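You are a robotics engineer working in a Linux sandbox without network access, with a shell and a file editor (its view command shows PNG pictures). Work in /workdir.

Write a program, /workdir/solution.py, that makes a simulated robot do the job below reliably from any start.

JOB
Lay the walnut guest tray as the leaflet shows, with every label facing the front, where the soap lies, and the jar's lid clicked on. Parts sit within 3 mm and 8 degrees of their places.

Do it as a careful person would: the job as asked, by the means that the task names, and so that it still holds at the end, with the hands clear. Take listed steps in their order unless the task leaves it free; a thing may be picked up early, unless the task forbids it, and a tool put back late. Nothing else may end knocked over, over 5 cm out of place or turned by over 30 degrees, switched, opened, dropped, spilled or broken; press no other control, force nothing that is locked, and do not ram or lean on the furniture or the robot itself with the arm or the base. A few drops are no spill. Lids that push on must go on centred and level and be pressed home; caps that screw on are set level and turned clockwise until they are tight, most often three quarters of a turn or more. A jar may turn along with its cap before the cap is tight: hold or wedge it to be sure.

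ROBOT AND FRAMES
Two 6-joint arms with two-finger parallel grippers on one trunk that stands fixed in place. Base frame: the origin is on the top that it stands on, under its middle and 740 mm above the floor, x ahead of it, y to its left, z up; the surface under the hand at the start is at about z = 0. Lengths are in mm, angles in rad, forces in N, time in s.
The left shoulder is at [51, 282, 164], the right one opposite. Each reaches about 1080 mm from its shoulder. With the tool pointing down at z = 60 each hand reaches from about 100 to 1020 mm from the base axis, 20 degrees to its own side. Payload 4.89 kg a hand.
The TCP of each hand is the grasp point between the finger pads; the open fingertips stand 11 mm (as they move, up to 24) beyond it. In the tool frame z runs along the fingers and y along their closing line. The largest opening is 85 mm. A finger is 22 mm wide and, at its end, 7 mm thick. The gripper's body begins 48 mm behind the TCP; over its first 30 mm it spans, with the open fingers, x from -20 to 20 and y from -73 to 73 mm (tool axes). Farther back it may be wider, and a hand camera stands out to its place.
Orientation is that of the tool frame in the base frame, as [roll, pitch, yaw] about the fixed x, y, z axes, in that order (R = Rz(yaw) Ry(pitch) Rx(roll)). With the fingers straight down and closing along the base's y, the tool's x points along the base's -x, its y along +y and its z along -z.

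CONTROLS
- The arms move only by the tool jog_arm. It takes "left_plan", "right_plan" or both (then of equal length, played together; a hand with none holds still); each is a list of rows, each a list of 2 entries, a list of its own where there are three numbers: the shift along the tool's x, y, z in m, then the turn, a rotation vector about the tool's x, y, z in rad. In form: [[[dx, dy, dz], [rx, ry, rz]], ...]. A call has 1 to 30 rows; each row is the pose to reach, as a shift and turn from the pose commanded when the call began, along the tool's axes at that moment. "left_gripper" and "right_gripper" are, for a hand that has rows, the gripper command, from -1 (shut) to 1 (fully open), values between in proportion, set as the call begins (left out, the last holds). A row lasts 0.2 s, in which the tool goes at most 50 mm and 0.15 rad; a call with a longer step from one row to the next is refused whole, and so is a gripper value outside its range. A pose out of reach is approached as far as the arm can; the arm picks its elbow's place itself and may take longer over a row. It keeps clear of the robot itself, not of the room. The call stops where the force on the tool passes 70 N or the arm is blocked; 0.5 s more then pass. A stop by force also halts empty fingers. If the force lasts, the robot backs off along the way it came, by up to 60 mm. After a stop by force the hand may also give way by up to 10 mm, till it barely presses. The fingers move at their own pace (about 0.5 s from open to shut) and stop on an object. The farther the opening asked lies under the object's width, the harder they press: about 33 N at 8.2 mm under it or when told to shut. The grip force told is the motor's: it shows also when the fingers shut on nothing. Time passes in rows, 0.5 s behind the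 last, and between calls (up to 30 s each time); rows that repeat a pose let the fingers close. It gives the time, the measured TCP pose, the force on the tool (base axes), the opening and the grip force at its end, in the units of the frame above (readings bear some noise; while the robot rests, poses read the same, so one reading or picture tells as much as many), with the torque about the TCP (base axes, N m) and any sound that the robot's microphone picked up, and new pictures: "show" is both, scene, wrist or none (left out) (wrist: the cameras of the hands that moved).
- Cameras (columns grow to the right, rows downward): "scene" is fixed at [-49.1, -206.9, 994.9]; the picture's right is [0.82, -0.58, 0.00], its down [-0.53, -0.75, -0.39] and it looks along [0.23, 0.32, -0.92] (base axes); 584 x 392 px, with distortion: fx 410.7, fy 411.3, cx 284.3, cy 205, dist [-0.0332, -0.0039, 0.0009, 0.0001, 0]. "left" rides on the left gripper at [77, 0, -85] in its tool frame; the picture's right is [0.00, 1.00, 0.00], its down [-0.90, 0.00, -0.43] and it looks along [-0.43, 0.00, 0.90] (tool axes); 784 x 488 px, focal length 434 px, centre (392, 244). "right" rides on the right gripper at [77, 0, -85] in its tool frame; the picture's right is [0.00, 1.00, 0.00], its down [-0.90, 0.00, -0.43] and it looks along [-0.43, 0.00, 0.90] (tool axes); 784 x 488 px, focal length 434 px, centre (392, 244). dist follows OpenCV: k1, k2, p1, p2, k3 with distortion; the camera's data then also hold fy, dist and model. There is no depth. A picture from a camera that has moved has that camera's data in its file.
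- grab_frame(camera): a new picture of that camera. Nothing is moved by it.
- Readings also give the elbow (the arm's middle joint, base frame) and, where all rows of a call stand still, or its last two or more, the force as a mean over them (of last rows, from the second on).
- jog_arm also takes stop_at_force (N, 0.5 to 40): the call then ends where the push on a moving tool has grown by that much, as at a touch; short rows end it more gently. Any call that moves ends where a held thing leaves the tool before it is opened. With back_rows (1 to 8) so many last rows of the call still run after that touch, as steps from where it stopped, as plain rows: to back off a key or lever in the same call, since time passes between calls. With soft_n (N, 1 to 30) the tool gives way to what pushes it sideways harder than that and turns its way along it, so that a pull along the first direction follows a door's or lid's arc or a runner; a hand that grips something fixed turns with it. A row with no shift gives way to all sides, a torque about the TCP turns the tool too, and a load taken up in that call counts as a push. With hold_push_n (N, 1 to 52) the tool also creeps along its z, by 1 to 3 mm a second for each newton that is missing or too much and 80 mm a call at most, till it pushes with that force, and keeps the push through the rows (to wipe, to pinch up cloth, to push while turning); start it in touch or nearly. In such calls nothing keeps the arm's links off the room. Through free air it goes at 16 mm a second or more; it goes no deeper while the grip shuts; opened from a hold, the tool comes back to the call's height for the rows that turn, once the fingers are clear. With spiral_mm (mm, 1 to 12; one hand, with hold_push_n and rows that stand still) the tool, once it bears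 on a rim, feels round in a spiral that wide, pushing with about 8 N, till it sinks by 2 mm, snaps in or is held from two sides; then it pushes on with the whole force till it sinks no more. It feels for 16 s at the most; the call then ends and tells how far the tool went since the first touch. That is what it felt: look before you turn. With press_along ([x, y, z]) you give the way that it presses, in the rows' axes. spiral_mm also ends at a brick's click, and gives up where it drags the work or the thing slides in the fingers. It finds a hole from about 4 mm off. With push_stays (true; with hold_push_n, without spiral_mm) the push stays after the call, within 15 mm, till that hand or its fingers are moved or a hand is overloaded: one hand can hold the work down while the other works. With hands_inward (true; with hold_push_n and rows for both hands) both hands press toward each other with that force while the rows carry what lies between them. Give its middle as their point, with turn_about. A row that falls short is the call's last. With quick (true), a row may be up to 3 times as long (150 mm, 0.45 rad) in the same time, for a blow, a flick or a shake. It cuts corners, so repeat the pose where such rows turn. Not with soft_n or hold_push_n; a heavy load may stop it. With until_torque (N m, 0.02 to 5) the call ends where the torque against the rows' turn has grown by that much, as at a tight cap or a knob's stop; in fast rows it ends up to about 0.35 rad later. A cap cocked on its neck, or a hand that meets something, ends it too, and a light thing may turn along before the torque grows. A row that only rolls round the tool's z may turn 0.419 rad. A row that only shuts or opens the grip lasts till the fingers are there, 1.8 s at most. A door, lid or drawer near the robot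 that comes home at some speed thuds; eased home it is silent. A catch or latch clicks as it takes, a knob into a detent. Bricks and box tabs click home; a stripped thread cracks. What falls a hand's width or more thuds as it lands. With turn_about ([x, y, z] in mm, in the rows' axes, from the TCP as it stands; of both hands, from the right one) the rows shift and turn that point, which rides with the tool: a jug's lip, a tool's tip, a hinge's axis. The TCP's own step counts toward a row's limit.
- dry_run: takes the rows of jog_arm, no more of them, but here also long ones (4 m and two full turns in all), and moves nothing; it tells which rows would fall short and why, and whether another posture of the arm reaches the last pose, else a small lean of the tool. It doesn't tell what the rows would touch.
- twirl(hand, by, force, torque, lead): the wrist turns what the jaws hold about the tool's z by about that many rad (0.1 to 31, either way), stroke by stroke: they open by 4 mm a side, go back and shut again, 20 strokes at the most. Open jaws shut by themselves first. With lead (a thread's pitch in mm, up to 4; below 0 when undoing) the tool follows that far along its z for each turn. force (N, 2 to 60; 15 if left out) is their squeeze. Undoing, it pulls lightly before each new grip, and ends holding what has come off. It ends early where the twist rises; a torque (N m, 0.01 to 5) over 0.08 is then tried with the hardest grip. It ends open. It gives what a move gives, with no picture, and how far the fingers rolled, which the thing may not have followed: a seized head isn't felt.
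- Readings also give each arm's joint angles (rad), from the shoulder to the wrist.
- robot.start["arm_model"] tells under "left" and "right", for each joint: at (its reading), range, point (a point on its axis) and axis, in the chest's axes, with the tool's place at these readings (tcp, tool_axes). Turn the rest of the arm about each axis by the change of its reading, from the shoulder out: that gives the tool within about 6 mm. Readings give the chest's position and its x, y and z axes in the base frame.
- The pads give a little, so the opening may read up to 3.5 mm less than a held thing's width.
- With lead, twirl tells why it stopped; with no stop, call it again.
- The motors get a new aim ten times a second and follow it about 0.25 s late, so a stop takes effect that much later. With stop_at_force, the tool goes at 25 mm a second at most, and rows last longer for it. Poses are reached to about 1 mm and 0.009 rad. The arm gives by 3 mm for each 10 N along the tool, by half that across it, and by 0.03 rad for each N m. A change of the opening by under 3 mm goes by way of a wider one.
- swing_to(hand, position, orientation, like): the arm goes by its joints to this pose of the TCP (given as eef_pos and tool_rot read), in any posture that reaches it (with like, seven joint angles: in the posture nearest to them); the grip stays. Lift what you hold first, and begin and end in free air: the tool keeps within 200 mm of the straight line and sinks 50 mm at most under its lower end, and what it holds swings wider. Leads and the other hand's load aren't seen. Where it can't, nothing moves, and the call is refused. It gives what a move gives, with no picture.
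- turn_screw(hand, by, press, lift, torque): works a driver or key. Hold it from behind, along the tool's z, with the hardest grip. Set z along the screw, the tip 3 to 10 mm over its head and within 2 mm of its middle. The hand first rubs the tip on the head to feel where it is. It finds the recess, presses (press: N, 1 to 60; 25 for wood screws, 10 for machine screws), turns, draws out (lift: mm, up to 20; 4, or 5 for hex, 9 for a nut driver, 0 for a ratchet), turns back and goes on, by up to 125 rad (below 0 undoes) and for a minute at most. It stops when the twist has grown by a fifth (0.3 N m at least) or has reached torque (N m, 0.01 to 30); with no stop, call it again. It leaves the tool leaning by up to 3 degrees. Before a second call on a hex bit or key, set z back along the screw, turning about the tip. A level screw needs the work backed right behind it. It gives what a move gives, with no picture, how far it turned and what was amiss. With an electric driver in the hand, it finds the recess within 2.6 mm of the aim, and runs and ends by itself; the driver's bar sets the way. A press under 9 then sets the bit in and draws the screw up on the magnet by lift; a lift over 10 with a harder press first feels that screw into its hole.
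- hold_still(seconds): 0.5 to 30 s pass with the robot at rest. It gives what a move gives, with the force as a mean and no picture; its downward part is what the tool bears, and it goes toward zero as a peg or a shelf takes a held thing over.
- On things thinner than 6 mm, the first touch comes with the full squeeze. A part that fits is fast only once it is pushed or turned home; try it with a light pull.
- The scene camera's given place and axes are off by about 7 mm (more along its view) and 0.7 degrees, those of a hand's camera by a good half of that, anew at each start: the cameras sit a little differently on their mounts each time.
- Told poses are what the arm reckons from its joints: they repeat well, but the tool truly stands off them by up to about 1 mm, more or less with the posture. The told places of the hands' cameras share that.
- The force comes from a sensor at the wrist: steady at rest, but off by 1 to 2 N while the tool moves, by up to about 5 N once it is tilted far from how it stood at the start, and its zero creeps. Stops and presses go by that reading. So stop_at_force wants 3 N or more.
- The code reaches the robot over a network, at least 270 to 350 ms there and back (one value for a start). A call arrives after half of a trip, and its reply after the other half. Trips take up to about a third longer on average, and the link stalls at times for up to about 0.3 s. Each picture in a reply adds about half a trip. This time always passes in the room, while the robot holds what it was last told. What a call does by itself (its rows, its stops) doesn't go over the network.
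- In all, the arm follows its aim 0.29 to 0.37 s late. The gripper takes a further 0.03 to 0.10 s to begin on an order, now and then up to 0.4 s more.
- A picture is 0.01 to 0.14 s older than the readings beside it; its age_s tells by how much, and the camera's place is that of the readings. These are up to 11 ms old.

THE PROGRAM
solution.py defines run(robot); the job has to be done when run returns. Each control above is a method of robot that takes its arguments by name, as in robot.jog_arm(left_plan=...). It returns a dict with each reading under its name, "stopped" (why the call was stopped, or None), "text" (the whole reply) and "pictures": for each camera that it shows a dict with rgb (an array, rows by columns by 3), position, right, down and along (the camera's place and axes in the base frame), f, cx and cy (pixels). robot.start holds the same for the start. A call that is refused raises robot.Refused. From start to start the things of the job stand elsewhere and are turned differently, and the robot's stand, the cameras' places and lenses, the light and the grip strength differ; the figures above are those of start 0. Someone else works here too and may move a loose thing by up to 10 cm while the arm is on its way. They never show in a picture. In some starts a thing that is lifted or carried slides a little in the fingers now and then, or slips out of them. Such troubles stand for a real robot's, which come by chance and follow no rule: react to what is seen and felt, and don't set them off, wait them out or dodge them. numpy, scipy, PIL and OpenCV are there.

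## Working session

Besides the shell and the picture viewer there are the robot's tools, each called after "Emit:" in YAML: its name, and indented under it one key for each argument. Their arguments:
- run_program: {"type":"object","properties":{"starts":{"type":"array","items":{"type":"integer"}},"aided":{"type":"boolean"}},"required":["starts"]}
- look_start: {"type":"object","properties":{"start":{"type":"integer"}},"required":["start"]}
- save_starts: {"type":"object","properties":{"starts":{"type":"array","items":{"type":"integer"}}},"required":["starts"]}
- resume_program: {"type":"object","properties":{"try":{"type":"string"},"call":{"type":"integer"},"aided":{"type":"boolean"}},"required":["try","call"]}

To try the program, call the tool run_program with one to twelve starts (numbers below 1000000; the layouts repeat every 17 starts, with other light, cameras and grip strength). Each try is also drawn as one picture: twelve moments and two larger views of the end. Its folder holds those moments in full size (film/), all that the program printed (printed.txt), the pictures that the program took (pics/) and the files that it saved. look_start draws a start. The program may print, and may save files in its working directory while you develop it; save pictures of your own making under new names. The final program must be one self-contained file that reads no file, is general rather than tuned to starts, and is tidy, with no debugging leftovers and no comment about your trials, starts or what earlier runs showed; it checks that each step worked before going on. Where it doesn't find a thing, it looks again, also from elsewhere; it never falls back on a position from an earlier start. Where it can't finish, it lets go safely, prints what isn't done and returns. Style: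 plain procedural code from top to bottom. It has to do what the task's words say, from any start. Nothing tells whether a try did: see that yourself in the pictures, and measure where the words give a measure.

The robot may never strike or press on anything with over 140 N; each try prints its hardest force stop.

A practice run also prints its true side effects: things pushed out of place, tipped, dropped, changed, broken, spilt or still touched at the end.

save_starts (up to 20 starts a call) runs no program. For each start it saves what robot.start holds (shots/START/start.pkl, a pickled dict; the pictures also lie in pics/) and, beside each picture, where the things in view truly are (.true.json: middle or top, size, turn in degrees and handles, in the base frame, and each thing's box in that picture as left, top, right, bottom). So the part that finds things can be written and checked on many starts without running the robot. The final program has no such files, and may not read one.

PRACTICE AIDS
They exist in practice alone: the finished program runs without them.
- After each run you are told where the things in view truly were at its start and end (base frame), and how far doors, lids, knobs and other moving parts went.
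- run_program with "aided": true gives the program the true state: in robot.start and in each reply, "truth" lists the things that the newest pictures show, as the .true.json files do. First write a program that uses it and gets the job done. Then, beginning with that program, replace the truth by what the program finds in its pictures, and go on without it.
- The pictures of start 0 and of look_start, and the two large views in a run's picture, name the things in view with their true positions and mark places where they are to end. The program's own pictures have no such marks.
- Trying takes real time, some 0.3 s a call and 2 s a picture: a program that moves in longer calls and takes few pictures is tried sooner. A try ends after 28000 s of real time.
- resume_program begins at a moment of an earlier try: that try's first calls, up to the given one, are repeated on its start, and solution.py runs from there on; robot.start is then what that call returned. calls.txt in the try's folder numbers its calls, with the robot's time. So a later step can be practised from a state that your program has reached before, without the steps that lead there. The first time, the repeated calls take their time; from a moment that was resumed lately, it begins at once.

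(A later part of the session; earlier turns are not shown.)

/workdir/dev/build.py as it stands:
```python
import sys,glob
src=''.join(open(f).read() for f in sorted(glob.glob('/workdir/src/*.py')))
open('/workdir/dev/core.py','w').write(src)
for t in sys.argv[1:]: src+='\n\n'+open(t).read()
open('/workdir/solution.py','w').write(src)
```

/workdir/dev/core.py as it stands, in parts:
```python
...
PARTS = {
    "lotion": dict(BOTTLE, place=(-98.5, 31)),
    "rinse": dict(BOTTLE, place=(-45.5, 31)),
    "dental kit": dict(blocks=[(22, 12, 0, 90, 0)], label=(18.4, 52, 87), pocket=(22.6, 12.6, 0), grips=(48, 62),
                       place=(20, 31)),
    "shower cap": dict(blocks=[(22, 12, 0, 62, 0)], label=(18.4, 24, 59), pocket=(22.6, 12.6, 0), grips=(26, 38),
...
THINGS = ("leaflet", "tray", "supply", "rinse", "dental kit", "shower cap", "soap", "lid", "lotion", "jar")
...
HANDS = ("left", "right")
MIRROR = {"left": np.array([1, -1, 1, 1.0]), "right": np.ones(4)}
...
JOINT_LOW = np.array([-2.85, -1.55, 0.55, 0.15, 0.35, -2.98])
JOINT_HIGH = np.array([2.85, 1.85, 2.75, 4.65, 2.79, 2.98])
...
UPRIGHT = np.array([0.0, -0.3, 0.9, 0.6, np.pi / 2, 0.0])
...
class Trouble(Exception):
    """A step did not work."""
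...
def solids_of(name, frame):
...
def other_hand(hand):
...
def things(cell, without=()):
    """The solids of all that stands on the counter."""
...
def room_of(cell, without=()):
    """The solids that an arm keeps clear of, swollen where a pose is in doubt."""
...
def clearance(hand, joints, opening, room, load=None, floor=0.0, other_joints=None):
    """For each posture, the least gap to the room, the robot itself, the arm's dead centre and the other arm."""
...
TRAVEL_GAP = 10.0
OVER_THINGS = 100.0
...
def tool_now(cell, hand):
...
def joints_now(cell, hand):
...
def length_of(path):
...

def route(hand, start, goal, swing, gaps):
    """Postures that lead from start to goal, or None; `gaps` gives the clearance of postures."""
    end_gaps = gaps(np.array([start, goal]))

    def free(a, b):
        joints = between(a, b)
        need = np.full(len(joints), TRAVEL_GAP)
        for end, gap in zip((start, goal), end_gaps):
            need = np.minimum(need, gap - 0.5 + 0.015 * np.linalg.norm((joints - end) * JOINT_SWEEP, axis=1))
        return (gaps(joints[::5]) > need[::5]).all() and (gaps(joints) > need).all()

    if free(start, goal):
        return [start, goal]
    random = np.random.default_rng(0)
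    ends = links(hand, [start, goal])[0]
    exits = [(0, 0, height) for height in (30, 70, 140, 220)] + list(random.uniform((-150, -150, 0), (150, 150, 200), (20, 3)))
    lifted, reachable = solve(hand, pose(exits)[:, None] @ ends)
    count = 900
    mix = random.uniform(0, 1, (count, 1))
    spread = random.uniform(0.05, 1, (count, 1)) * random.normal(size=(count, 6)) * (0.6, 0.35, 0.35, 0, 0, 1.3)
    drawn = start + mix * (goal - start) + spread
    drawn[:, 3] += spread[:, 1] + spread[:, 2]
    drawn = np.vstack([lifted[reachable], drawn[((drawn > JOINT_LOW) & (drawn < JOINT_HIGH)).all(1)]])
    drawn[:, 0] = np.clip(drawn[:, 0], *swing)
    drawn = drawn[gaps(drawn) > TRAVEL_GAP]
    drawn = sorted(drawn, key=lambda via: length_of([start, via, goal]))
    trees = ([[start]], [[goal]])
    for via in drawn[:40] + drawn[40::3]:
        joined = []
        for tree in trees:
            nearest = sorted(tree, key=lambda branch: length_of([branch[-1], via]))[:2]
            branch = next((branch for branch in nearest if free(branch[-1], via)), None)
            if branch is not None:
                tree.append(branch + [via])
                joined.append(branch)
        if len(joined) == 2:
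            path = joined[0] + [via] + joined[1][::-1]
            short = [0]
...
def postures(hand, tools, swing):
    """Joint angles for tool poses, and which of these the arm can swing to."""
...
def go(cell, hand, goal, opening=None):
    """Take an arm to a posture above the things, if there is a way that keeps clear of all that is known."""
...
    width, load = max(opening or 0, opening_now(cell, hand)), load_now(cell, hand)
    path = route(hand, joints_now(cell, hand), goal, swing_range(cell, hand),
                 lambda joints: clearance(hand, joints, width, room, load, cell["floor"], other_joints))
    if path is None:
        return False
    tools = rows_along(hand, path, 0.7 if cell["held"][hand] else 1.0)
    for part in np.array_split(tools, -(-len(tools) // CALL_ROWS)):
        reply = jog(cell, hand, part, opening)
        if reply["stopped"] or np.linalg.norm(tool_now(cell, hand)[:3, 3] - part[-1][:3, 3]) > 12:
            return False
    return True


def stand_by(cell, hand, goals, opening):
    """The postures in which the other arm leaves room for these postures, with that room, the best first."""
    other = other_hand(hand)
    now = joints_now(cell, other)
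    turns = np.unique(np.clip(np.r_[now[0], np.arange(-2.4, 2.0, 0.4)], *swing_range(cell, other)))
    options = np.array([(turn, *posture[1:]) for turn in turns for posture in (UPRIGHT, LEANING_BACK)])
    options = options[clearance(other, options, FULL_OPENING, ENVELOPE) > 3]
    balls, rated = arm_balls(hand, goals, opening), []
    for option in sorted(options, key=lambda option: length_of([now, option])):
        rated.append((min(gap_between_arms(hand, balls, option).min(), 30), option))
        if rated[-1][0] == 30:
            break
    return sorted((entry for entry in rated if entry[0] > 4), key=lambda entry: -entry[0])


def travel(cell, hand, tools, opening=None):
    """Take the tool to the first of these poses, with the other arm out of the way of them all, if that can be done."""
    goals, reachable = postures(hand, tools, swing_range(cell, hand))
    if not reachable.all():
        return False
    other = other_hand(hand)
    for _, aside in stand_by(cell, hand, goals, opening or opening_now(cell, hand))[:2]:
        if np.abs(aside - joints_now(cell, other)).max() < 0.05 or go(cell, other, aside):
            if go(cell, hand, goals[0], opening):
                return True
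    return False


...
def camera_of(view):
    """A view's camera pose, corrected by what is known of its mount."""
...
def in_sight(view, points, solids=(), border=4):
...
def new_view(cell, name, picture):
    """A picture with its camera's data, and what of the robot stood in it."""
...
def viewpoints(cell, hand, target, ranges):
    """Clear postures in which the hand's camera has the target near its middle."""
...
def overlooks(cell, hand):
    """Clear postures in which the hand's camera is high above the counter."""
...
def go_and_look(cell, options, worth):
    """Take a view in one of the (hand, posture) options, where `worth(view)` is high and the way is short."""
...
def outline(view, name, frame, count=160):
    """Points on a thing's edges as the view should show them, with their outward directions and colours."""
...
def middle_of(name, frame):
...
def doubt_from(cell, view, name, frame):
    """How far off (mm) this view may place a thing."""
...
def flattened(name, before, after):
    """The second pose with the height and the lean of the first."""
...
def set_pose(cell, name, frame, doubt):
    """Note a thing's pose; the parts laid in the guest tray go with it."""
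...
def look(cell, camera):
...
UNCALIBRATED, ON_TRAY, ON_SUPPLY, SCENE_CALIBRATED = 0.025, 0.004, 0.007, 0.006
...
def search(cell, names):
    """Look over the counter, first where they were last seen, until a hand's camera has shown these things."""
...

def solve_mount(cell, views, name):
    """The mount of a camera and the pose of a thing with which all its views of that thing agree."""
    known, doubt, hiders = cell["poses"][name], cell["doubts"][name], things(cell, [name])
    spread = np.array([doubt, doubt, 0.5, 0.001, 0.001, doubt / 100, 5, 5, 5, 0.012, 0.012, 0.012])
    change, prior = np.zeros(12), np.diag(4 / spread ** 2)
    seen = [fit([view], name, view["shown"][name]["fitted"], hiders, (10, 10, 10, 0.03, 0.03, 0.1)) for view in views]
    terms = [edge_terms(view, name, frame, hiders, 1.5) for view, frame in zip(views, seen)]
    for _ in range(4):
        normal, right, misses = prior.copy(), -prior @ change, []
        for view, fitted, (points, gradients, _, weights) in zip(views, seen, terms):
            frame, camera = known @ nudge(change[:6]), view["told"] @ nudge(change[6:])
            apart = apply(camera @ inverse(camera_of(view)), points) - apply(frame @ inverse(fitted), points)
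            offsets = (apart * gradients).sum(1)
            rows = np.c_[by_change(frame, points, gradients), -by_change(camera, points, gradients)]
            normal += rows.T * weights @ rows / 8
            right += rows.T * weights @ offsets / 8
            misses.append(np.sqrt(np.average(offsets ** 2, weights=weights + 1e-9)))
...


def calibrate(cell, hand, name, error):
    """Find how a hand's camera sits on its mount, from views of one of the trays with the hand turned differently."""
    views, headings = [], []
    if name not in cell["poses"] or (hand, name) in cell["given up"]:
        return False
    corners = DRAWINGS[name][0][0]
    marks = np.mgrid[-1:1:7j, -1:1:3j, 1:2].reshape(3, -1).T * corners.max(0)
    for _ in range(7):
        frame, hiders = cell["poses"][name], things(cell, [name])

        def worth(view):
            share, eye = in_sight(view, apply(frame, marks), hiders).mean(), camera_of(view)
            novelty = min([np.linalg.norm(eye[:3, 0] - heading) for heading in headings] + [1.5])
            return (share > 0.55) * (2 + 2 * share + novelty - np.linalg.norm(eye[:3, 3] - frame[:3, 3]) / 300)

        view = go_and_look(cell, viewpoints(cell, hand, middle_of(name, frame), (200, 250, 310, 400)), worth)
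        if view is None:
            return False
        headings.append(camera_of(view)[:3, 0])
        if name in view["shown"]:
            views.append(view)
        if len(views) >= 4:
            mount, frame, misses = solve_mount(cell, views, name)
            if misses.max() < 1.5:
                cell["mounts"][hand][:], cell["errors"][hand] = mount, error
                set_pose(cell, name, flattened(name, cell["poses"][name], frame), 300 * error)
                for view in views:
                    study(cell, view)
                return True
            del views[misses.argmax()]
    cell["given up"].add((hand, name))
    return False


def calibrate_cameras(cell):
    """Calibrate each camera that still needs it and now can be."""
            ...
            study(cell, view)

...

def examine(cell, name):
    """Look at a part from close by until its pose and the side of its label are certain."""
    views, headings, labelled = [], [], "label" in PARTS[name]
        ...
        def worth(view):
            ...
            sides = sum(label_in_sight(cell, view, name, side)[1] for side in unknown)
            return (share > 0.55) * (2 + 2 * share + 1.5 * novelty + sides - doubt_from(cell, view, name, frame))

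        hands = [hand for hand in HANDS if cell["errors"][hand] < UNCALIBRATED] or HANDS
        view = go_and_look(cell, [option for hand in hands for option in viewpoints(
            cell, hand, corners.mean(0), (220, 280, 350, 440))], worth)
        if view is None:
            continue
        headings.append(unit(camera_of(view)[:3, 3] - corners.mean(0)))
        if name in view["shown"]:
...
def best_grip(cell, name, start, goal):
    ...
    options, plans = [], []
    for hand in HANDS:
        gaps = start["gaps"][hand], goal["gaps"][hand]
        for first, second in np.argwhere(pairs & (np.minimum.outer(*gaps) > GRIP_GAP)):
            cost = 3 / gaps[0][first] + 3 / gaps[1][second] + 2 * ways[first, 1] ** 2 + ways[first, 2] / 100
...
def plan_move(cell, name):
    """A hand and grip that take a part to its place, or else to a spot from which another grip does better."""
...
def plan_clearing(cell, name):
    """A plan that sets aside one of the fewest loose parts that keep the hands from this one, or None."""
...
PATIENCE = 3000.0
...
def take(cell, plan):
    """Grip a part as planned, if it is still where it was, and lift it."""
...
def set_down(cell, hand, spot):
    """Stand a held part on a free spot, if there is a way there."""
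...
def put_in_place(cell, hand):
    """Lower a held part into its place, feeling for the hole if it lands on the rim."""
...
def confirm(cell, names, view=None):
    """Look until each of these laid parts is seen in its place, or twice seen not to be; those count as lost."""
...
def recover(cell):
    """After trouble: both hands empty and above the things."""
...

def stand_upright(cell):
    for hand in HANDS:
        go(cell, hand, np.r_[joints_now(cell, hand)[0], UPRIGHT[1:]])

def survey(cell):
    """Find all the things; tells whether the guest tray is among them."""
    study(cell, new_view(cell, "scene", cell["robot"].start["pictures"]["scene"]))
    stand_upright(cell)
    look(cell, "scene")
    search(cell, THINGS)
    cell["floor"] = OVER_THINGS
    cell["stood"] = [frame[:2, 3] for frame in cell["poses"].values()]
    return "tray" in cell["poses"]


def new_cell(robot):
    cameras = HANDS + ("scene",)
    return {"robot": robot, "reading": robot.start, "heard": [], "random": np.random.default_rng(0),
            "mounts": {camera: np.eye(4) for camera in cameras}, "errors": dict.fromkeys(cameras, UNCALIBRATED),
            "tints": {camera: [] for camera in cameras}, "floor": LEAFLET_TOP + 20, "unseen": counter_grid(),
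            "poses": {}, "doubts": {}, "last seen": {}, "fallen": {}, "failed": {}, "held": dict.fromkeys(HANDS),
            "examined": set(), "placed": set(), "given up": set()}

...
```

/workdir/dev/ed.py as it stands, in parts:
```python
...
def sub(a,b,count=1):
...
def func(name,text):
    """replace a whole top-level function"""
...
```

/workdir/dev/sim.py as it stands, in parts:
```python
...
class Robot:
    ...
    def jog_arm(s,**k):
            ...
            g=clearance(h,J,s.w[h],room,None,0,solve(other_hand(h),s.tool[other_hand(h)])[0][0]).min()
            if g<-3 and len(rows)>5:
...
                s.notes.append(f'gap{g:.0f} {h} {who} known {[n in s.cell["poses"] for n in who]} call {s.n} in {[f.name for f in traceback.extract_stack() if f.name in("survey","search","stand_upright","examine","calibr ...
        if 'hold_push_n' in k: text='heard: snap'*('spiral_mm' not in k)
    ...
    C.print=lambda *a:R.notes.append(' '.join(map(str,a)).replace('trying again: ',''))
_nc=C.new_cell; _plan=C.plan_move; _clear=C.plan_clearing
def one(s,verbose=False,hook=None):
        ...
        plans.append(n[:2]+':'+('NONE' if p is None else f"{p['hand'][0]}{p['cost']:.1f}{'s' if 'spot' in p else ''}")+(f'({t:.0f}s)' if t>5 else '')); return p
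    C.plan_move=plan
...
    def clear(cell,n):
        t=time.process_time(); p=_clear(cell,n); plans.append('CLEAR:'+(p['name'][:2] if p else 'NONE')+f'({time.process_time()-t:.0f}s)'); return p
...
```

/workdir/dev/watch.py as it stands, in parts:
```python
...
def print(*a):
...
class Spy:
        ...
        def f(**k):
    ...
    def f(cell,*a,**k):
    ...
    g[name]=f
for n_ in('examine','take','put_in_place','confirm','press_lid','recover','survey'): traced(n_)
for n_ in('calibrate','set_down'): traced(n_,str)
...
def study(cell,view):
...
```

```bash
cd /workdir; python - <<'E'
s=open('dev/sim.py').read()
s=s.replace("if g<-3 and len(rows)>5: s.notes.append(f'gap{g:.0f}')","""if g<-3 and len(rows)>5:
                who=[n for n,f in s.T.items() if not(s.held[h] and s.held[h][0]==n) and clearance(h,J,s.w[h],solids_of(n,f)).min()<min(-3,clearance(h,J,s.w[h],[]).min())]
                s.notes.append(f'gap{g:.0f} {h} {who} known {[n in s.cell["poses"] for n in who]} call {s.n} in {[f.name for f in traceback.extract_stack() if f.name in("survey","search","stand_upright","examine","calibrate","take","carry","confirm","rise","recover")]}')""")
s=s.replace("    C.plan_move=plan\n","    C.plan_move=plan\n    def nc(r): R.cell=_nc(r); return R.cell\n    C.new_cell=nc\n").replace("_plan=C.plan_move;","_nc=C.new_cell; _plan=C.plan_move;")
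s=s.replace("[:600 if verbose else 200]","[:600]")
open('dev/sim.py','w').write(s)
E
time timeout 400 python dev/sim.py "[3,16]"
```

```text
16 ok calls 318 views 73 cpu 39 lo:r1.0 ri:r0.7 de:r1.7 sh:r2.3s sh:l1.1 so:r2.2s so:l1.0 ja:r0.7 li:r1.2 | gap-116 left ['shower cap'] known [False] call 165 in ['carry']; gap-95 right [] known [] call 166 in ['carry']; gap-80 right [] known [] call 167 in ['carry']
3 ok calls 320 views 75 cpu 169 lo:NONE CLEAR:de(1s) lo:NONE CLEAR:de(1s) lo:r0.9 lo:r1.0*2 lo:r1.1 ri:l0.8 de:l0.8 sh:l0.8 so:r1.9s so:l1.0 ja:r0.7 li:r1.2 | gap-30 left [] known [] call 48 in ['examine']; the lotion does not show clearly; gap-29 left [] known [] call 49 in ['examine']; gap-30 left [] known [] call 53 in ['examine']; there is no clear way to the lotion*3
real	2m51.491s
user	3m28.199s
sys	0m0.638s
```

```bash
cd /workdir; python - <<'E'
import sys; sys.path.insert(0,'dev')
from ed import *
sub('''    if free(start, goal):
        return [start, goal]
''','''    if end_gaps[1] < 0:
        return None
    if free(start, goal):
        return [start, goal]
''')
sub('''    room, other_joints = room_of(cell), joints_now(cell, other_hand(hand))
''','''    other = other_hand(hand)
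    room, other_joints = room_of(cell), joints_now(cell, other)
    if cell["held"][other]:
        room += [(*shape[:3], 20) for shape in solids_of(cell["held"][other][0], tool_now(cell, other) @ cell["held"][other][1])]
''')
func('stand_upright','')
sub('''def stand_by(cell, hand, goals, opening):''','''def stand_upright(cell, hand):
    return go(cell, hand, np.r_[joints_now(cell, hand)[0], UPRIGHT[1:]])


def stand_by(cell, hand, goals, opening):''')
sub('''        if np.abs(aside - joints_now(cell, other)).max() < 0.05 or go(cell, other, aside):
            if go(cell, hand, goals[0], opening):
                return True
''','''        made_room = np.abs(aside - joints_now(cell, other)).max() < 0.05 or go(cell, other, aside)
        if (made_room or (stand_upright(cell, hand) and go(cell, other, aside))) and go(cell, hand, goals[0], opening):
            return True
''')
sub('''    stand_upright(cell)
    look(cell, "scene")''','''    for hand in HANDS:
        stand_upright(cell, hand)
    look(cell, "scene")''')
sub('''        stand_upright(cell)
    except''','''        for hand in HANDS:
            stand_upright(cell, hand)
    except''')
E
python dev/build.py dev/watch.py; cat > tmp/p4.py <<'E'
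import sys; sys.path.insert(0,'dev')
import sim
from sim import *
s=int(sys.argv[1]); stop=int(sys.argv[2])
_route=C.route; 
def route(hand,start,goal,swing,gaps):
    t=time.process_time(); r=_route(hand,start,goal,swing,gaps); t=time.process_time()-t
    if t>1 or r is None: builtins.print('route',hand,start,goal,gaps(np.array([start,goal])),r and len(r),round(t,1),[f.name for f in traceback.extract_stack() if f.name in("search","stand_upright","examine","calibrate","take","carry")])
    return r
C.route=route
_p=sim._plan
def plan(cell,n):
    p=_p(cell,n)
    if p is None: builtins.print('NONE',n,{k:round(v,1) for k,v in cell['doubts'].items()},cell['errors'])
    if list(PARTS).index(n)>=stop: raise RuntimeError('cap')
    return p
sim._plan=plan
builtins.print(one(s))
E
(timeout 250 python tmp/p4.py 3 1 > tmp/o3.txt &  timeout 250 python tmp/p4.py 13 2 > tmp/o13.txt; wait); cut -c1-220 tmp/o3.txt | head -40; cut -c1-300 tmp/o13.txt | head
```

```text
route right [ 0.83 -0.5   1.1   0.6   1.57 -0.  ] [1.65 0.42 1.67 2.27 1.81 0.93] [32.   20.36] None 2.2 ['examine']
route right [ 0.83 -0.5   1.1   0.6   1.57 -0.  ] [1.65 0.42 1.67 2.27 1.81 0.93] [32.   20.36] None 2.3 ['examine']
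route left [ 0.13 -0.3   0.9   0.6   1.57  0.  ] [-0.4  -0.3   0.9   0.6   1.57  0.  ] [ 19.55 -30.45] None 0.0 ['examine']
route right [ 0.97 -0.3   0.9   0.6   1.57 -0.  ] [1.65 0.42 1.67 2.27 1.81 0.93] [32.   20.36] None 2.5 ['examine']
route right [ 0.97 -0.3   0.9   0.6   1.57 -0.  ] [1.68 0.5  1.52 2.1  1.86 1.32] [32.   16.27] None 2.2 ['examine']
route right [ 0.97 -0.3   0.9   0.6   1.57 -0.  ] [1.68 0.5  1.52 2.1  1.86 1.32] [32.    6.73] None 2.3 ['examine']
route right [ 0.97 -0.3   0.9   0.6   1.57 -0.  ] [1.58 0.43 1.55 2.18 1.8  0.86] [32.  21.8] None 2.4 ['examine']
route right [ 0.97 -0.3   0.9   0.6   1.57 -0.  ] [1.61 0.36 1.51 2.06 1.81 0.89] [32.   18.51] None 2.3 ['examine']
route right [ 0.97 -0.3   0.9   0.6   1.57 -0.  ] [1.61 0.36 1.51 2.06 1.81 0.89] [32.   18.51] None 2.2 ['examine']
route right [ 0.97 -0.3   0.9   0.6   1.57 -0.  ] [1.55 0.4  1.62 2.29 1.71 0.48] [32.   19.27] None 2.2 ['examine']
route right [ 0.97 -0.3   0.9   0.6   1.57 -0.  ] [1.55 0.4  1.62 2.29 1.71 0.48] [32.   19.27] None 2.2 ['examine']
route right [ 0.97 -0.3   0.9   0.6   1.57 -0.  ] [ 1.66  0.39  1.67  2.23  1.82 -2.2 ] [32.   15.24] None 1.8 ['examine']
route right [ 0.97 -0.3   0.9   0.6   1.57 -0.  ] [1.68 0.5  1.52 2.1  1.86 1.32] [32.   16.27] None 1.8 ['examine']
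route right [ 0.97 -0.3   0.9   0.6   1.57 -0.  ] [1.65 0.42 1.67 2.27 1.81 0.93] [32.   20.36] None 1.9 ['examine']
route right [ 0.97 -0.3   0.9   0.6   1.57 -0.  ] [1.58 0.43 1.55 2.18 1.8  0.86] [32.  21.8] None 1.9 ['examine']
route right [ 0.97 -0.3   0.9   0.6   1.57 -0.  ] [1.58 0.43 1.55 2.18 1.8  0.86] [32.  21.8] None 2.0 ['examine']
route right [ 0.97 -0.3   0.9   0.6   1.57 -0.  ] [1.61 0.36 1.51 2.06 1.81 0.89] [32.   18.51] None 2.4 ['examine']
route right [ 0.97 -0.3   0.9   0.6   1.57 -0.  ] [1.61 0.36 1.51 2.06 1.81 0.89] [32.   18.51] None 2.5 ['examine']
route right [ 0.97 -0.3   0.9   0.6   1.57 -0.  ] [ 1.55  0.42  1.65  2.34  1.71 -2.66] [32.  15.3] None 2.2 ['examine']
route right [ 0.97 -0.3   0.9   0.6   1.57 -0.  ] [ 1.55  0.42  1.65  2.34  1.71 -2.66] [32.  15.3] None 2.3 ['examine']
route right [ 0.97 -0.3   0.9   0.6   1.57 -0.  ] [ 1.7   0.44  1.41  1.91  1.86 -1.8 ] [32.   15.93] None 2.2 ['examine']
route right [ 0.97 -0.3   0.9   0.6   1.57 -0.  ] [ 1.7   0.44  1.41  1.91  1.86 -1.8 ] [32.   15.93] None 1.9 ['examine']
route right [ 0.97 -0.3   0.9   0.6   1.57 -0.  ] [1.68 0.5  1.52 2.1  1.86 1.32] [32.   16.27] None 2.3 ['examine']
route right [ 0.97 -0.3   0.9   0.6   1.57 -0.  ] [1.65 0.42 1.67 2.27 1.81 0.93] [32.   20.36] None 2.4 ['examine']
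route right [ 0.97 -0.3   0.9   0.6   1.57 -0.  ] [1.58 0.43 1.55 2.18 1.8  0.86] [32.  21.8] None 2.4 ['examine']
route right [ 0.97 -0.3   0.9   0.6   1.57 -0.  ] [1.58 0.43 1.55 2.18 1.8  0.86] [32.  21.8] None 2.4 ['examine']
route right [ 0.97 -0.3   0.9   0.6   1.57 -0.  ] [1.61 0.36 1.51 2.06 1.81 0.89] [32.   18.51] None 2.4 ['examine']
route right [ 0.97 -0.3   0.9   0.6   1.57 -0.  ] [1.61 0.36 1.51 2.06 1.81 0.89] [32.   18.51] None 2.4 ['examine']
route right [ 0.97 -0.3   0.9   0.6   1.57 -0.  ] [ 1.95 -0.05  2.11  2.42  1.99  0.82] [32. 32.] 4 2.0 ['examine']
NONE lotion {'leaflet': np.float64(5.1), 'tray': np.float64(1.1), 'supply': np.float64(2.1), 'rinse': np.float64(3.6), 'shower cap': np.float64(15.1), 'lid': np.float64(3.7), 'jar': np.float64(1.0), 'dental kit': np.floa
route right [ 1.95 -0.05  2.11  2.42  1.99  0.82] [ 1.06  0.7   1.2   1.95  1.28 -1.38] [32.   27.16] None 1.5 ['examine']
route right [ 1.95 -0.05  2.11  2.42  1.99  0.82] [ 1.01  0.66  1.24  1.98  1.03 -1.41] [32. 32.] None 1.5 ['examine']
route right [ 1.95 -0.05  2.11  2.42  1.99  0.82] [ 1.05  0.8   0.98  1.73  1.28 -1.75] [32.   27.16] None 1.5 ['examine']
route right [ 1.95 -0.05  2.11  2.42  1.99  0.82] [ 1.12  0.72  1.05  1.85  1.28 -1.31] [32.   28.76] None 1.4 ['examine']
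route right [ 1.95 -0.05  2.11  2.42  1.99  0.82] [ 1.12  0.72  1.05  1.85  1.28 -1.31] [32.   28.76] None 1.5 ['examine']
route right [ 1.95 -0.05  2.11  2.42  1.99  0.82] [ 1.18  0.79  0.96  1.75  1.57 -1.26] [32.  23.3] None 1.4 ['examine']
route right [ 1.95 -0.05  2.11  2.42  1.99  0.82] [ 1.01  0.8   0.94  1.61  1.03 -1.82] [32. 32.] None 1.4 ['examine']
route right [ 1.95 -0.05  2.11  2.42  1.99  0.82] [ 1.09  0.53  1.56  2.54  1.25 -0.58] [32.   12.21] None 1.5 ['examine']
route right [ 1.95 -0.05  2.11  2.42  1.99  0.82] [ 1.09  0.53  1.56  2.54  1.25 -0.58] [32.   12.29] None 1.6 ['examine']
route right [ 1.95 -0.05  2.11  2.42  1.99  0.82] [ 1.12  0.57  1.46  2.28  1.4  -0.6 ] [32.  8.] None 1.4 ['examine']
route right [ 1.16 -0.3   0.9   0.6   1.57 -0.  ] [ 1.06  0.68  1.09  1.77  1.57 -2.03] [32. 32.] 4 1.0 ['take']
NONE rinse {'leaflet': np.float64(21.8), 'tray': np.float64(1.9), 'supply': np.float64(2.7), 'rinse': 1.0, 'dental kit': np.float64(4.8), 'shower cap': np.float64(1.0), 'lid': np.float64(2.5), 'jar': np.float64(2.0), 'soap': np.float64(1.8), 'lotion': 2.0} {'left': 0.004, 'right': 0.004, 'scene': 0.
13 ORDER lo calls 94 views 23 cpu 18 lo:r0.7 ri:NONE CLEAR:NONE(1s) | CAP
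```

```bash
cd /workdir; python - <<'E'
import sys; sys.path.insert(0,'dev')
from ed import *
sub('''def route(hand, start, goal, swing, gaps):
    """Postures that lead from start to goal, or None; `gaps` gives the clearance of postures."""''','''def route(hand, start, goal, swing, gaps, trail):
    """Postures that lead from start to goal, or None; `gaps` gives the clearance of postures, `trail` earlier ones."""''')
sub('''    drawn = np.vstack([lifted[reachable], drawn[((drawn > JOINT_LOW) & (drawn < JOINT_HIGH)).all(1)]])
    drawn[:, 0] = np.clip(drawn[:, 0], *swing)
    drawn = drawn[gaps(drawn) > TRAVEL_GAP]
    drawn = sorted(drawn, key=lambda via: length_of([start, via, goal]))
    trees = ([[start]], [[goal]])
    for via in drawn[:40] + drawn[40::3]:
''','''    drawn = np.vstack([lifted[reachable], drawn[((drawn > JOINT_LOW) & (drawn < JOINT_HIGH)).all(1)]])
    drawn[:, 0] = np.clip(drawn[:, 0], *swing)
    drawn = sorted(drawn[gaps(drawn) > TRAVEL_GAP], key=lambda via: length_of([start, via, goal]))
    turned_out = [np.r_[end[0] - turn, rest[1:]] for end in (start, goal) for rest in (end, UPRIGHT) for turn in (0.2, 0.45, 0.8)]
    usual = [via for via in trail[:-9:-1] + turned_out if swing[0] < via[0] < swing[1] and gaps(via)[0] > TRAVEL_GAP]
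    trees = ([[start]], [[goal]])
    for via in drawn[:15] + usual + drawn[15:40] + drawn[40::4]:
''')
sub('''cell["floor"], other_joints))
    if path is None:
        return False
''','''cell["floor"], other_joints), cell["trails"][hand])
    if path is None:
        return False
    cell["trails"][hand] += path[:-1]
''')
sub('''"held": dict.fromkeys(HANDS),''','''"held": dict.fromkeys(HANDS),
            "trails": {hand: [] for hand in HANDS},''')
sub('''def solve_mount(cell, views, name):''','''def share_in_sight(cell, view, name, frame, border=4):
    return in_sight(view, outline(view, name, frame, 40)[0], things(cell, [name]), border).sum() / 40


def solve_mount(cell, views, name):''')
func('calibrate','''
def calibrate(cell, hand, name, error):
    """Find how a hand's camera sits on its mount, from views of one of the trays with the hand turned differently."""
    if name not in cell["poses"] or (hand, name) in cell["given up"]:
        return False
    views, headings = [], []

    def worth(view):
        share, eye = share_in_sight(cell, view, name, cell["poses"][name]), camera_of(view)
        novelty = min([np.linalg.norm(eye[:3, 0] - heading) for heading in headings] + [1.5])
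        return (share > 0.55) * (2 + 2 * share + novelty - np.linalg.norm(eye[:3, 3] - cell["poses"][name][:3, 3]) / 300)

    for _ in range(7):
        view = go_and_look(cell, viewpoints(cell, hand, middle_of(name, cell["poses"][name]), (200, 250, 310, 400)), worth)
        if view is None:
            return False
        headings.append(camera_of(view)[:3, 0])
        if name in view["shown"]:
            views.append(view)
        if len(views) >= 4:
            mount, frame, misses = solve_mount(cell, views, name)
            if misses.max() < 1.5:
                cell["mounts"][hand][:], cell["errors"][hand] = mount, error
                set_pose(cell, name, flattened(name, cell["poses"][name], frame), 300 * error)
                for view in views:
                    study(cell, view)
                return True
            del views[misses.argmax()]
    cell["given up"].add((hand, name))
    return False
''')
func('calibrate_cameras','''
def calibrate_hands(cell):
    """Calibrate each hand's camera that still needs it and now can be."""
    for hand in sorted(HANDS, key=lambda hand: cell["poses"]["tray"][1, 3] * MIRROR[hand][1]):
        if cell["errors"][hand] > ON_TRAY and not calibrate(cell, hand, "tray", ON_TRAY):
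            if cell["errors"][hand] > ON_SUPPLY:
                calibrate(cell, hand, "supply", ON_SUPPLY)


def calibrated_hands(cell):
    return [hand for hand in HANDS if cell["errors"][hand] < UNCALIBRATED] or HANDS


def overview(cell):
    """A look from the scene camera with the arms raised, which calibrates it once the guest tray's pose is sure."""
    for hand in HANDS:
        stand_upright(cell, hand)
    view = look(cell, "scene")
    if cell["errors"]["scene"] > SCENE_CALIBRATED and "tray" in view["shown"] and cell["doubts"]["tray"] < 3:
        cell["mounts"]["scene"][:], cell["errors"]["scene"] = solve_mount(cell, [view], "tray")[0], SCENE_CALIBRATED
        study(cell, view)


def sharpen(cell, name):
    """Look from a hand at a large thing, as long as its pose is in doubt."""
    for _ in range(2):
        if cell["doubts"].get(name, 0) > 5:
            frame = cell["poses"][name]
            options = [option for hand in calibrated_hands(cell)
                       for option in overlooks(cell, hand) + viewpoints(cell, hand, middle_of(name, frame), (330, 450))]
            go_and_look(cell, options, lambda view: 6 * share_in_sight(cell, view, name, frame) - 3)
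''')
sub('''def examine(cell, name):
    """Look at a part from close by until its pose and the side of its label are certain."""''','''def examine(cell, name, taker):
    """Look at a part from close by, best with the hand that is to take it, until its pose and its label's side are certain."""''')
sub('''            return (share > 0.55) * (2 + 2 * share + 1.5 * novelty + sides - doubt_from(cell, view, name, frame))

        hands = [hand for hand in HANDS if cell["errors"][hand] < UNCALIBRATED] or HANDS
        view = go_and_look(cell, [option for hand in hands for option in viewpoints(
            cell, hand, corners.mean(0), (220, 280, 350, 440))], worth)
        if view is None:
            continue
''','''            closeness = 0.6 * (view["camera"] == taker) - doubt_from(cell, view, name, frame)
            return (share > 0.55) * (2 + 2 * share + 1.5 * novelty + sides + closeness)

        view = go_and_look(cell, [option for hand in calibrated_hands(cell) for option in viewpoints(
            cell, hand, corners.mean(0), (220, 280, 350, 440))], worth)
        if view is None:
            break
''')
func('lay','''
def move(cell, plan):
    """Take a part as planned, and lay it in its place or stand it on the plan's spot."""
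    take(cell, plan)
    if "spot" not in plan:
        cell["heard"].clear()
        put_in_place(cell, plan["hand"])
        confirm(cell, [plan["name"]], look(cell, plan["hand"]))
    elif not set_down(cell, plan["hand"], plan["spot"]):
        raise Trouble("there is no clear way to set the %s down" % plan["name"])


def lay(cell, name):
    """Bring one part to its place, in as many moves as that takes."""
    for _ in range(20):
        if name in cell["placed"] or (name == "lid" and "jar" not in cell["placed"]) or cell["reading"]["clock"] > PATIENCE:
            return
        try:
            lost = [part for part in cell["fallen"] if part not in cell["poses"] and part not in cell["given up"]]
            if not search(cell, lost):
                cell["given up"].update(part for part in lost if part not in cell["poses"])
            if name not in cell["poses"]:
                return
            calibrate_hands(cell)
            plan = plan_move(cell, name) or plan_clearing(cell, name) or dict(name=name, hand=None)
            if plan["name"] not in cell["examined"]:
                examine(cell, plan["name"], plan["hand"])
            elif plan["hand"]:
                move(cell, plan)
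            elif not cell["failed"].pop(name, None):
                return
        except (Trouble, cell["robot"].Refused) as trouble:
            print("trying again:", trouble)
            recover(cell)
''')
func('survey','''
def survey(cell):
    """Find all the things and calibrate the cameras; tells whether the guest tray was found."""
    study(cell, new_view(cell, "scene", cell["robot"].start["pictures"]["scene"]))
    overview(cell)
    search(cell, THINGS)
    if "tray" not in cell["poses"]:
        return False
    cell["floor"] = OVER_THINGS
    cell["stood"] = [frame[:2, 3] for frame in cell["poses"].values()]
    calibrate_hands(cell)
    overview(cell)
    for name in ("leaflet", "supply"):
        sharpen(cell, name)
    return True
''')
s=open('dev/watch.py').read()
s=s.replace("'recover','survey')","'recover','survey','sharpen','overview')")
open('dev/watch.py','w').write(s)
E
python dev/build.py dev/watch.py; time timeout 560 python dev/sim.py "[3,13,16,5,7,15]"
```

```text
13 ok calls 294 views 68 cpu 52 lo:r0.7*2 ri:l1.1*2 de:l0.9*2 sh:l0.9*2 so:r2.1s*2 so:l1.1 ja:r0.7*2 li:r1.2*2 | 
3 ok calls 325 views 75 cpu 61 lo:NONE CLEAR:de(1s) lo:NONE CLEAR:de(1s) lo:r0.9*2 ri:l0.7*2 de:l0.8 sh:l0.8*2 so:r1.9s*2 so:l1.0 ja:r0.7*2 li:r1.2*2 | 
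16 ok calls 331 views 74 cpu 57 lo:r1.0*2 ri:r0.7*2 de:r1.7*2 sh:r2.3s*2 sh:l1.1 so:r2.2s*2 so:l1.0 ja:r0.7*2 li:r1.2*2 | 
5 ok calls 298 views 68 cpu 55 lo:l0.7*2 ri:l3.8s*2 ri:r0.7 de:l0.8*2 sh:l0.8*2 so:r1.5*2 ja:r0.7*2 li:l1.5*2 | 
15 ok calls 279 views 66 cpu 46 lo:l2.0s*2 lo:l0.9 ri:l0.8*2 de:l0.8*2 sh:r0.8*2 so:r1.3*2 ja:l0.9*2 li:l1.2*2 | 
7 ok calls 310 views 71 cpu 53 lo:r1.0*2 ri:r1.8*2 de:r2.3*2 sh:l0.8*2 so:r2.1s*2 so:l1.0 ja:r0.8*2 li:r1.2*2 | 
real	2m43.692s
user	5m23.310s
sys	0m0.980s
```

```bash
cd /workdir && ls && wc -l src/*.py && cat dev/watch.py && cat dev/dig.sh && cat dev/build.py
```

```text
dev
pics
runs
shots
solution.py
src
start0
tmp
  292 src/a_model.py
  230 src/b_motion.py
  145 src/c_camera.py
  185 src/d_see.py
  272 src/e_find.py
  190 src/f_search.py
  163 src/g_plan.py
  290 src/h_handle.py
 1767 total
import pickle,time,traceback,builtins,functools
NAMES={'walnut guest tray':'tray','body lotion bottle':'lotion','mouth rinse bottle':'rinse','dental kit carton':'dental kit','shower cap carton':'shower cap','wrapped face soap':'soap','cotton pad jar':'jar','bamboo jar lid':'lid','guest tray leaflet':'leaflet','white supply tray':'supply'}
CAP=900; LOG=open('log.txt','w'); KEEP=[]; CUR={}
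np.set_printoptions(suppress=True,precision=2,linewidth=170)
def log(*a): builtins.print(*a,file=LOG,flush=True)
def print(*a):
    log('PRINT',*a)
    if not str(a[0]).startswith('trying'): builtins.print(*a)
class Spy:
    def __init__(s,robot): s.r=robot; s.start=robot.start; s.Refused=robot.Refused; s.n=0; s.odd=0; s.last=robot.start.get('truth')
    def __getattr__(s,n):
        def f(**k):
            if s.n>CAP or s.odd>25: raise RuntimeError('call cap')
            o=getattr(s.r,n)(**k); s.n+=1
            if n not in ('grab_frame','dry_run'):
                odd=[l for l in o['text'].split('\n') if not re.match(r'(clock|left_|right_|chest|left joints|right joints|head pan|stops so|truth|hardest press)',l) and 'by as much as was asked' not in l]
                if odd: log('  !',s.n,o['clock'],odd)
                if 'out of reach' in o['text']: s.odd+=1; log('     joints',*[(np.delete(o[h+'_joint angles'],2),solve(h,pose(o[h+'_eef_pos'],*o[h+'_tool_rot'][::-1]))[0][0]) for h in HANDS if h+'_plan' in k])
            if o.get('pictures'): s.last=o.get('truth')
            if 'spiral_mm' in k: log('  SPIRAL',k['spiral_mm'])
            return o
        return f
STACK=[]
def traced(name,show=lambda r:''):
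    g=globals(); inner=g[name]
    def f(cell,*a,**k):
        STACK.append(name); t=time.process_time()
        try:
            r=inner(cell,*a,**k)
            log(' '*len(STACK)+name,*[x for x in a if isinstance(x,str)],'->',show(r),'| call',cell['robot'].n,'clock',cell['reading']['clock'],'cpu',round(time.process_time()-t))
            return r
        finally: STACK.pop()
    g[name]=f
for n_ in('examine','take','put_in_place','confirm','press_lid','recover','survey','sharpen','overview'): traced(n_)
for n_ in('calibrate','set_down'): traced(n_,str)
for n_ in('plan_move','plan_clearing'): traced(n_,lambda p:p and (p['name'],p['hand'],round(float(p['cost']),2),'tilt',round(float(np.arccos(min(1,abs(p['grip'][2,2])))),2),p['spot'][:3,3] if 'spot' in p else ''))
_study,_lose,_place,_mount,_run,_new=study,lose,is_in_place,solve_mount,run,new_cell
def study(cell,view):
    before=dict(cell['poses']); held=dict(cell['held']); again='truth' in view
    if not again:
        view['truth']=cell['robot'].last
        KEEP.append({k:v for k,v in view.items() if k not in('rgb','shown')}|dict(jpg=cv2.imencode('.png',view['rgb'])[1],mount=view['mount'].copy(),blockers=list(view['blockers']),stack=list(STACK),call=cell['robot'].n,tints={k:v[:1500] for k,v in cell['tints'].items() if k==view['camera']},cell={k:(v.copy() if hasattr(v,'copy') else v) for k,v in cell.items() if k in('poses','doubts','fallen','placed','held','errors','examined','last seen')}))
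    _study(cell,view); notes=[]
    for n,f in cell['poses'].items():
        if n not in before: notes.append(f'+{n}{f[:3,3].round()}'+('' if f[2,2]>.9 else 'LYING'))
        elif np.linalg.norm(f[:3,3]-before[n][:3,3])>max(8,2*KEEP[-1]['cell']['doubts'].get(n,0)): notes.append(f'MOVED {n}{(f-before[n])[:3,3].round()}')
    for h,x in held.items():
        if x and cell['held'][h] and h==view['camera']: notes.append(f"held{change_of(cell['held'][h][1]@inverse(x[1]))[:3].round(1)}"+('' if x[0] in view['shown'] else 'UNSEEN'))
    for t in view['truth'] or []:
        n=NAMES.get(t['name'])
        if n in view['shown'] and n in cell['poses']:
            e=np.linalg.norm(cell['poses'][n][:2,3]-t['centre'][:2])
            if t['tilt']<5 and e>2.5+1.5*cell['doubts'][n]: notes.append(f"ERR {n} {e:.0f}/{cell['doubts'][n]:.0f}")
            if n in cell['examined'] and 'label' in PARTS[n] and t['tilt']<5 and abs((np.degrees(yaw_of(cell['poses'][n]))-t['yaw']+180)%360-180)>6: notes.append(f"YAWERR {n} {np.degrees(yaw_of(cell['poses'][n])):.0f} {t['yaw']}")
    log('      view',len(KEEP)-1,'again' if again else '',view['camera'][0],STACK[-1:],''.join(n[:2] for n in view['shown']),*notes)
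    return view
def lose(cell,name,frame): log('  LOSE',name,frame[:3,3]); _lose(cell,name,frame)
def is_in_place(cell,view,name):
    r=_place(cell,view,name)
    if not r: log('      inplace',name,r)
    return r
def solve_mount(cell,views,name):
    r=_mount(cell,views,name); log('      mount',change_of(r[0])*(1,1,1,57,57,57),'miss',r[2]); return r
def run(robot):
    try: _run(Spy(robot))
    except Exception as e: log(traceback.format_exc()); builtins.print('EXC',repr(e)[:150])
    pickle.dump(KEEP,open('views.pkl','wb'))
#!/bin/bash
# short digest of runs matching $1
for d in /workdir/runs/$1; do
echo "== $(basename $d): $(grep -c ' view ' $d/log.txt) views, $(grep -c SPIRAL $d/log.txt) spirals, $(tail -1 $d/calls.txt | cut -d' ' -f1-3)"
grep -E "PRINT|LOSE|ERR|MOVED|UNSEEN|LYING|out of reach|joints|Error|False|inplace|set_down|plan_move.*(None|array)|^  ! " $d/log.txt | grep -v -E "it sank and bears|heard: snap'\]|guest tray is laid|where the push|touch" | sed 's/^ *//' | cut -c1-${2:-170} | head -${3:-25}
done
import sys,glob
src=''.join(open(f).read() for f in sorted(glob.glob('/workdir/src/*.py')))
open('/workdir/dev/core.py','w').write(src)
for t in sys.argv[1:]: src+='\n\n'+open(t).read()
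open('/workdir/solution.py','w').write(src)
```

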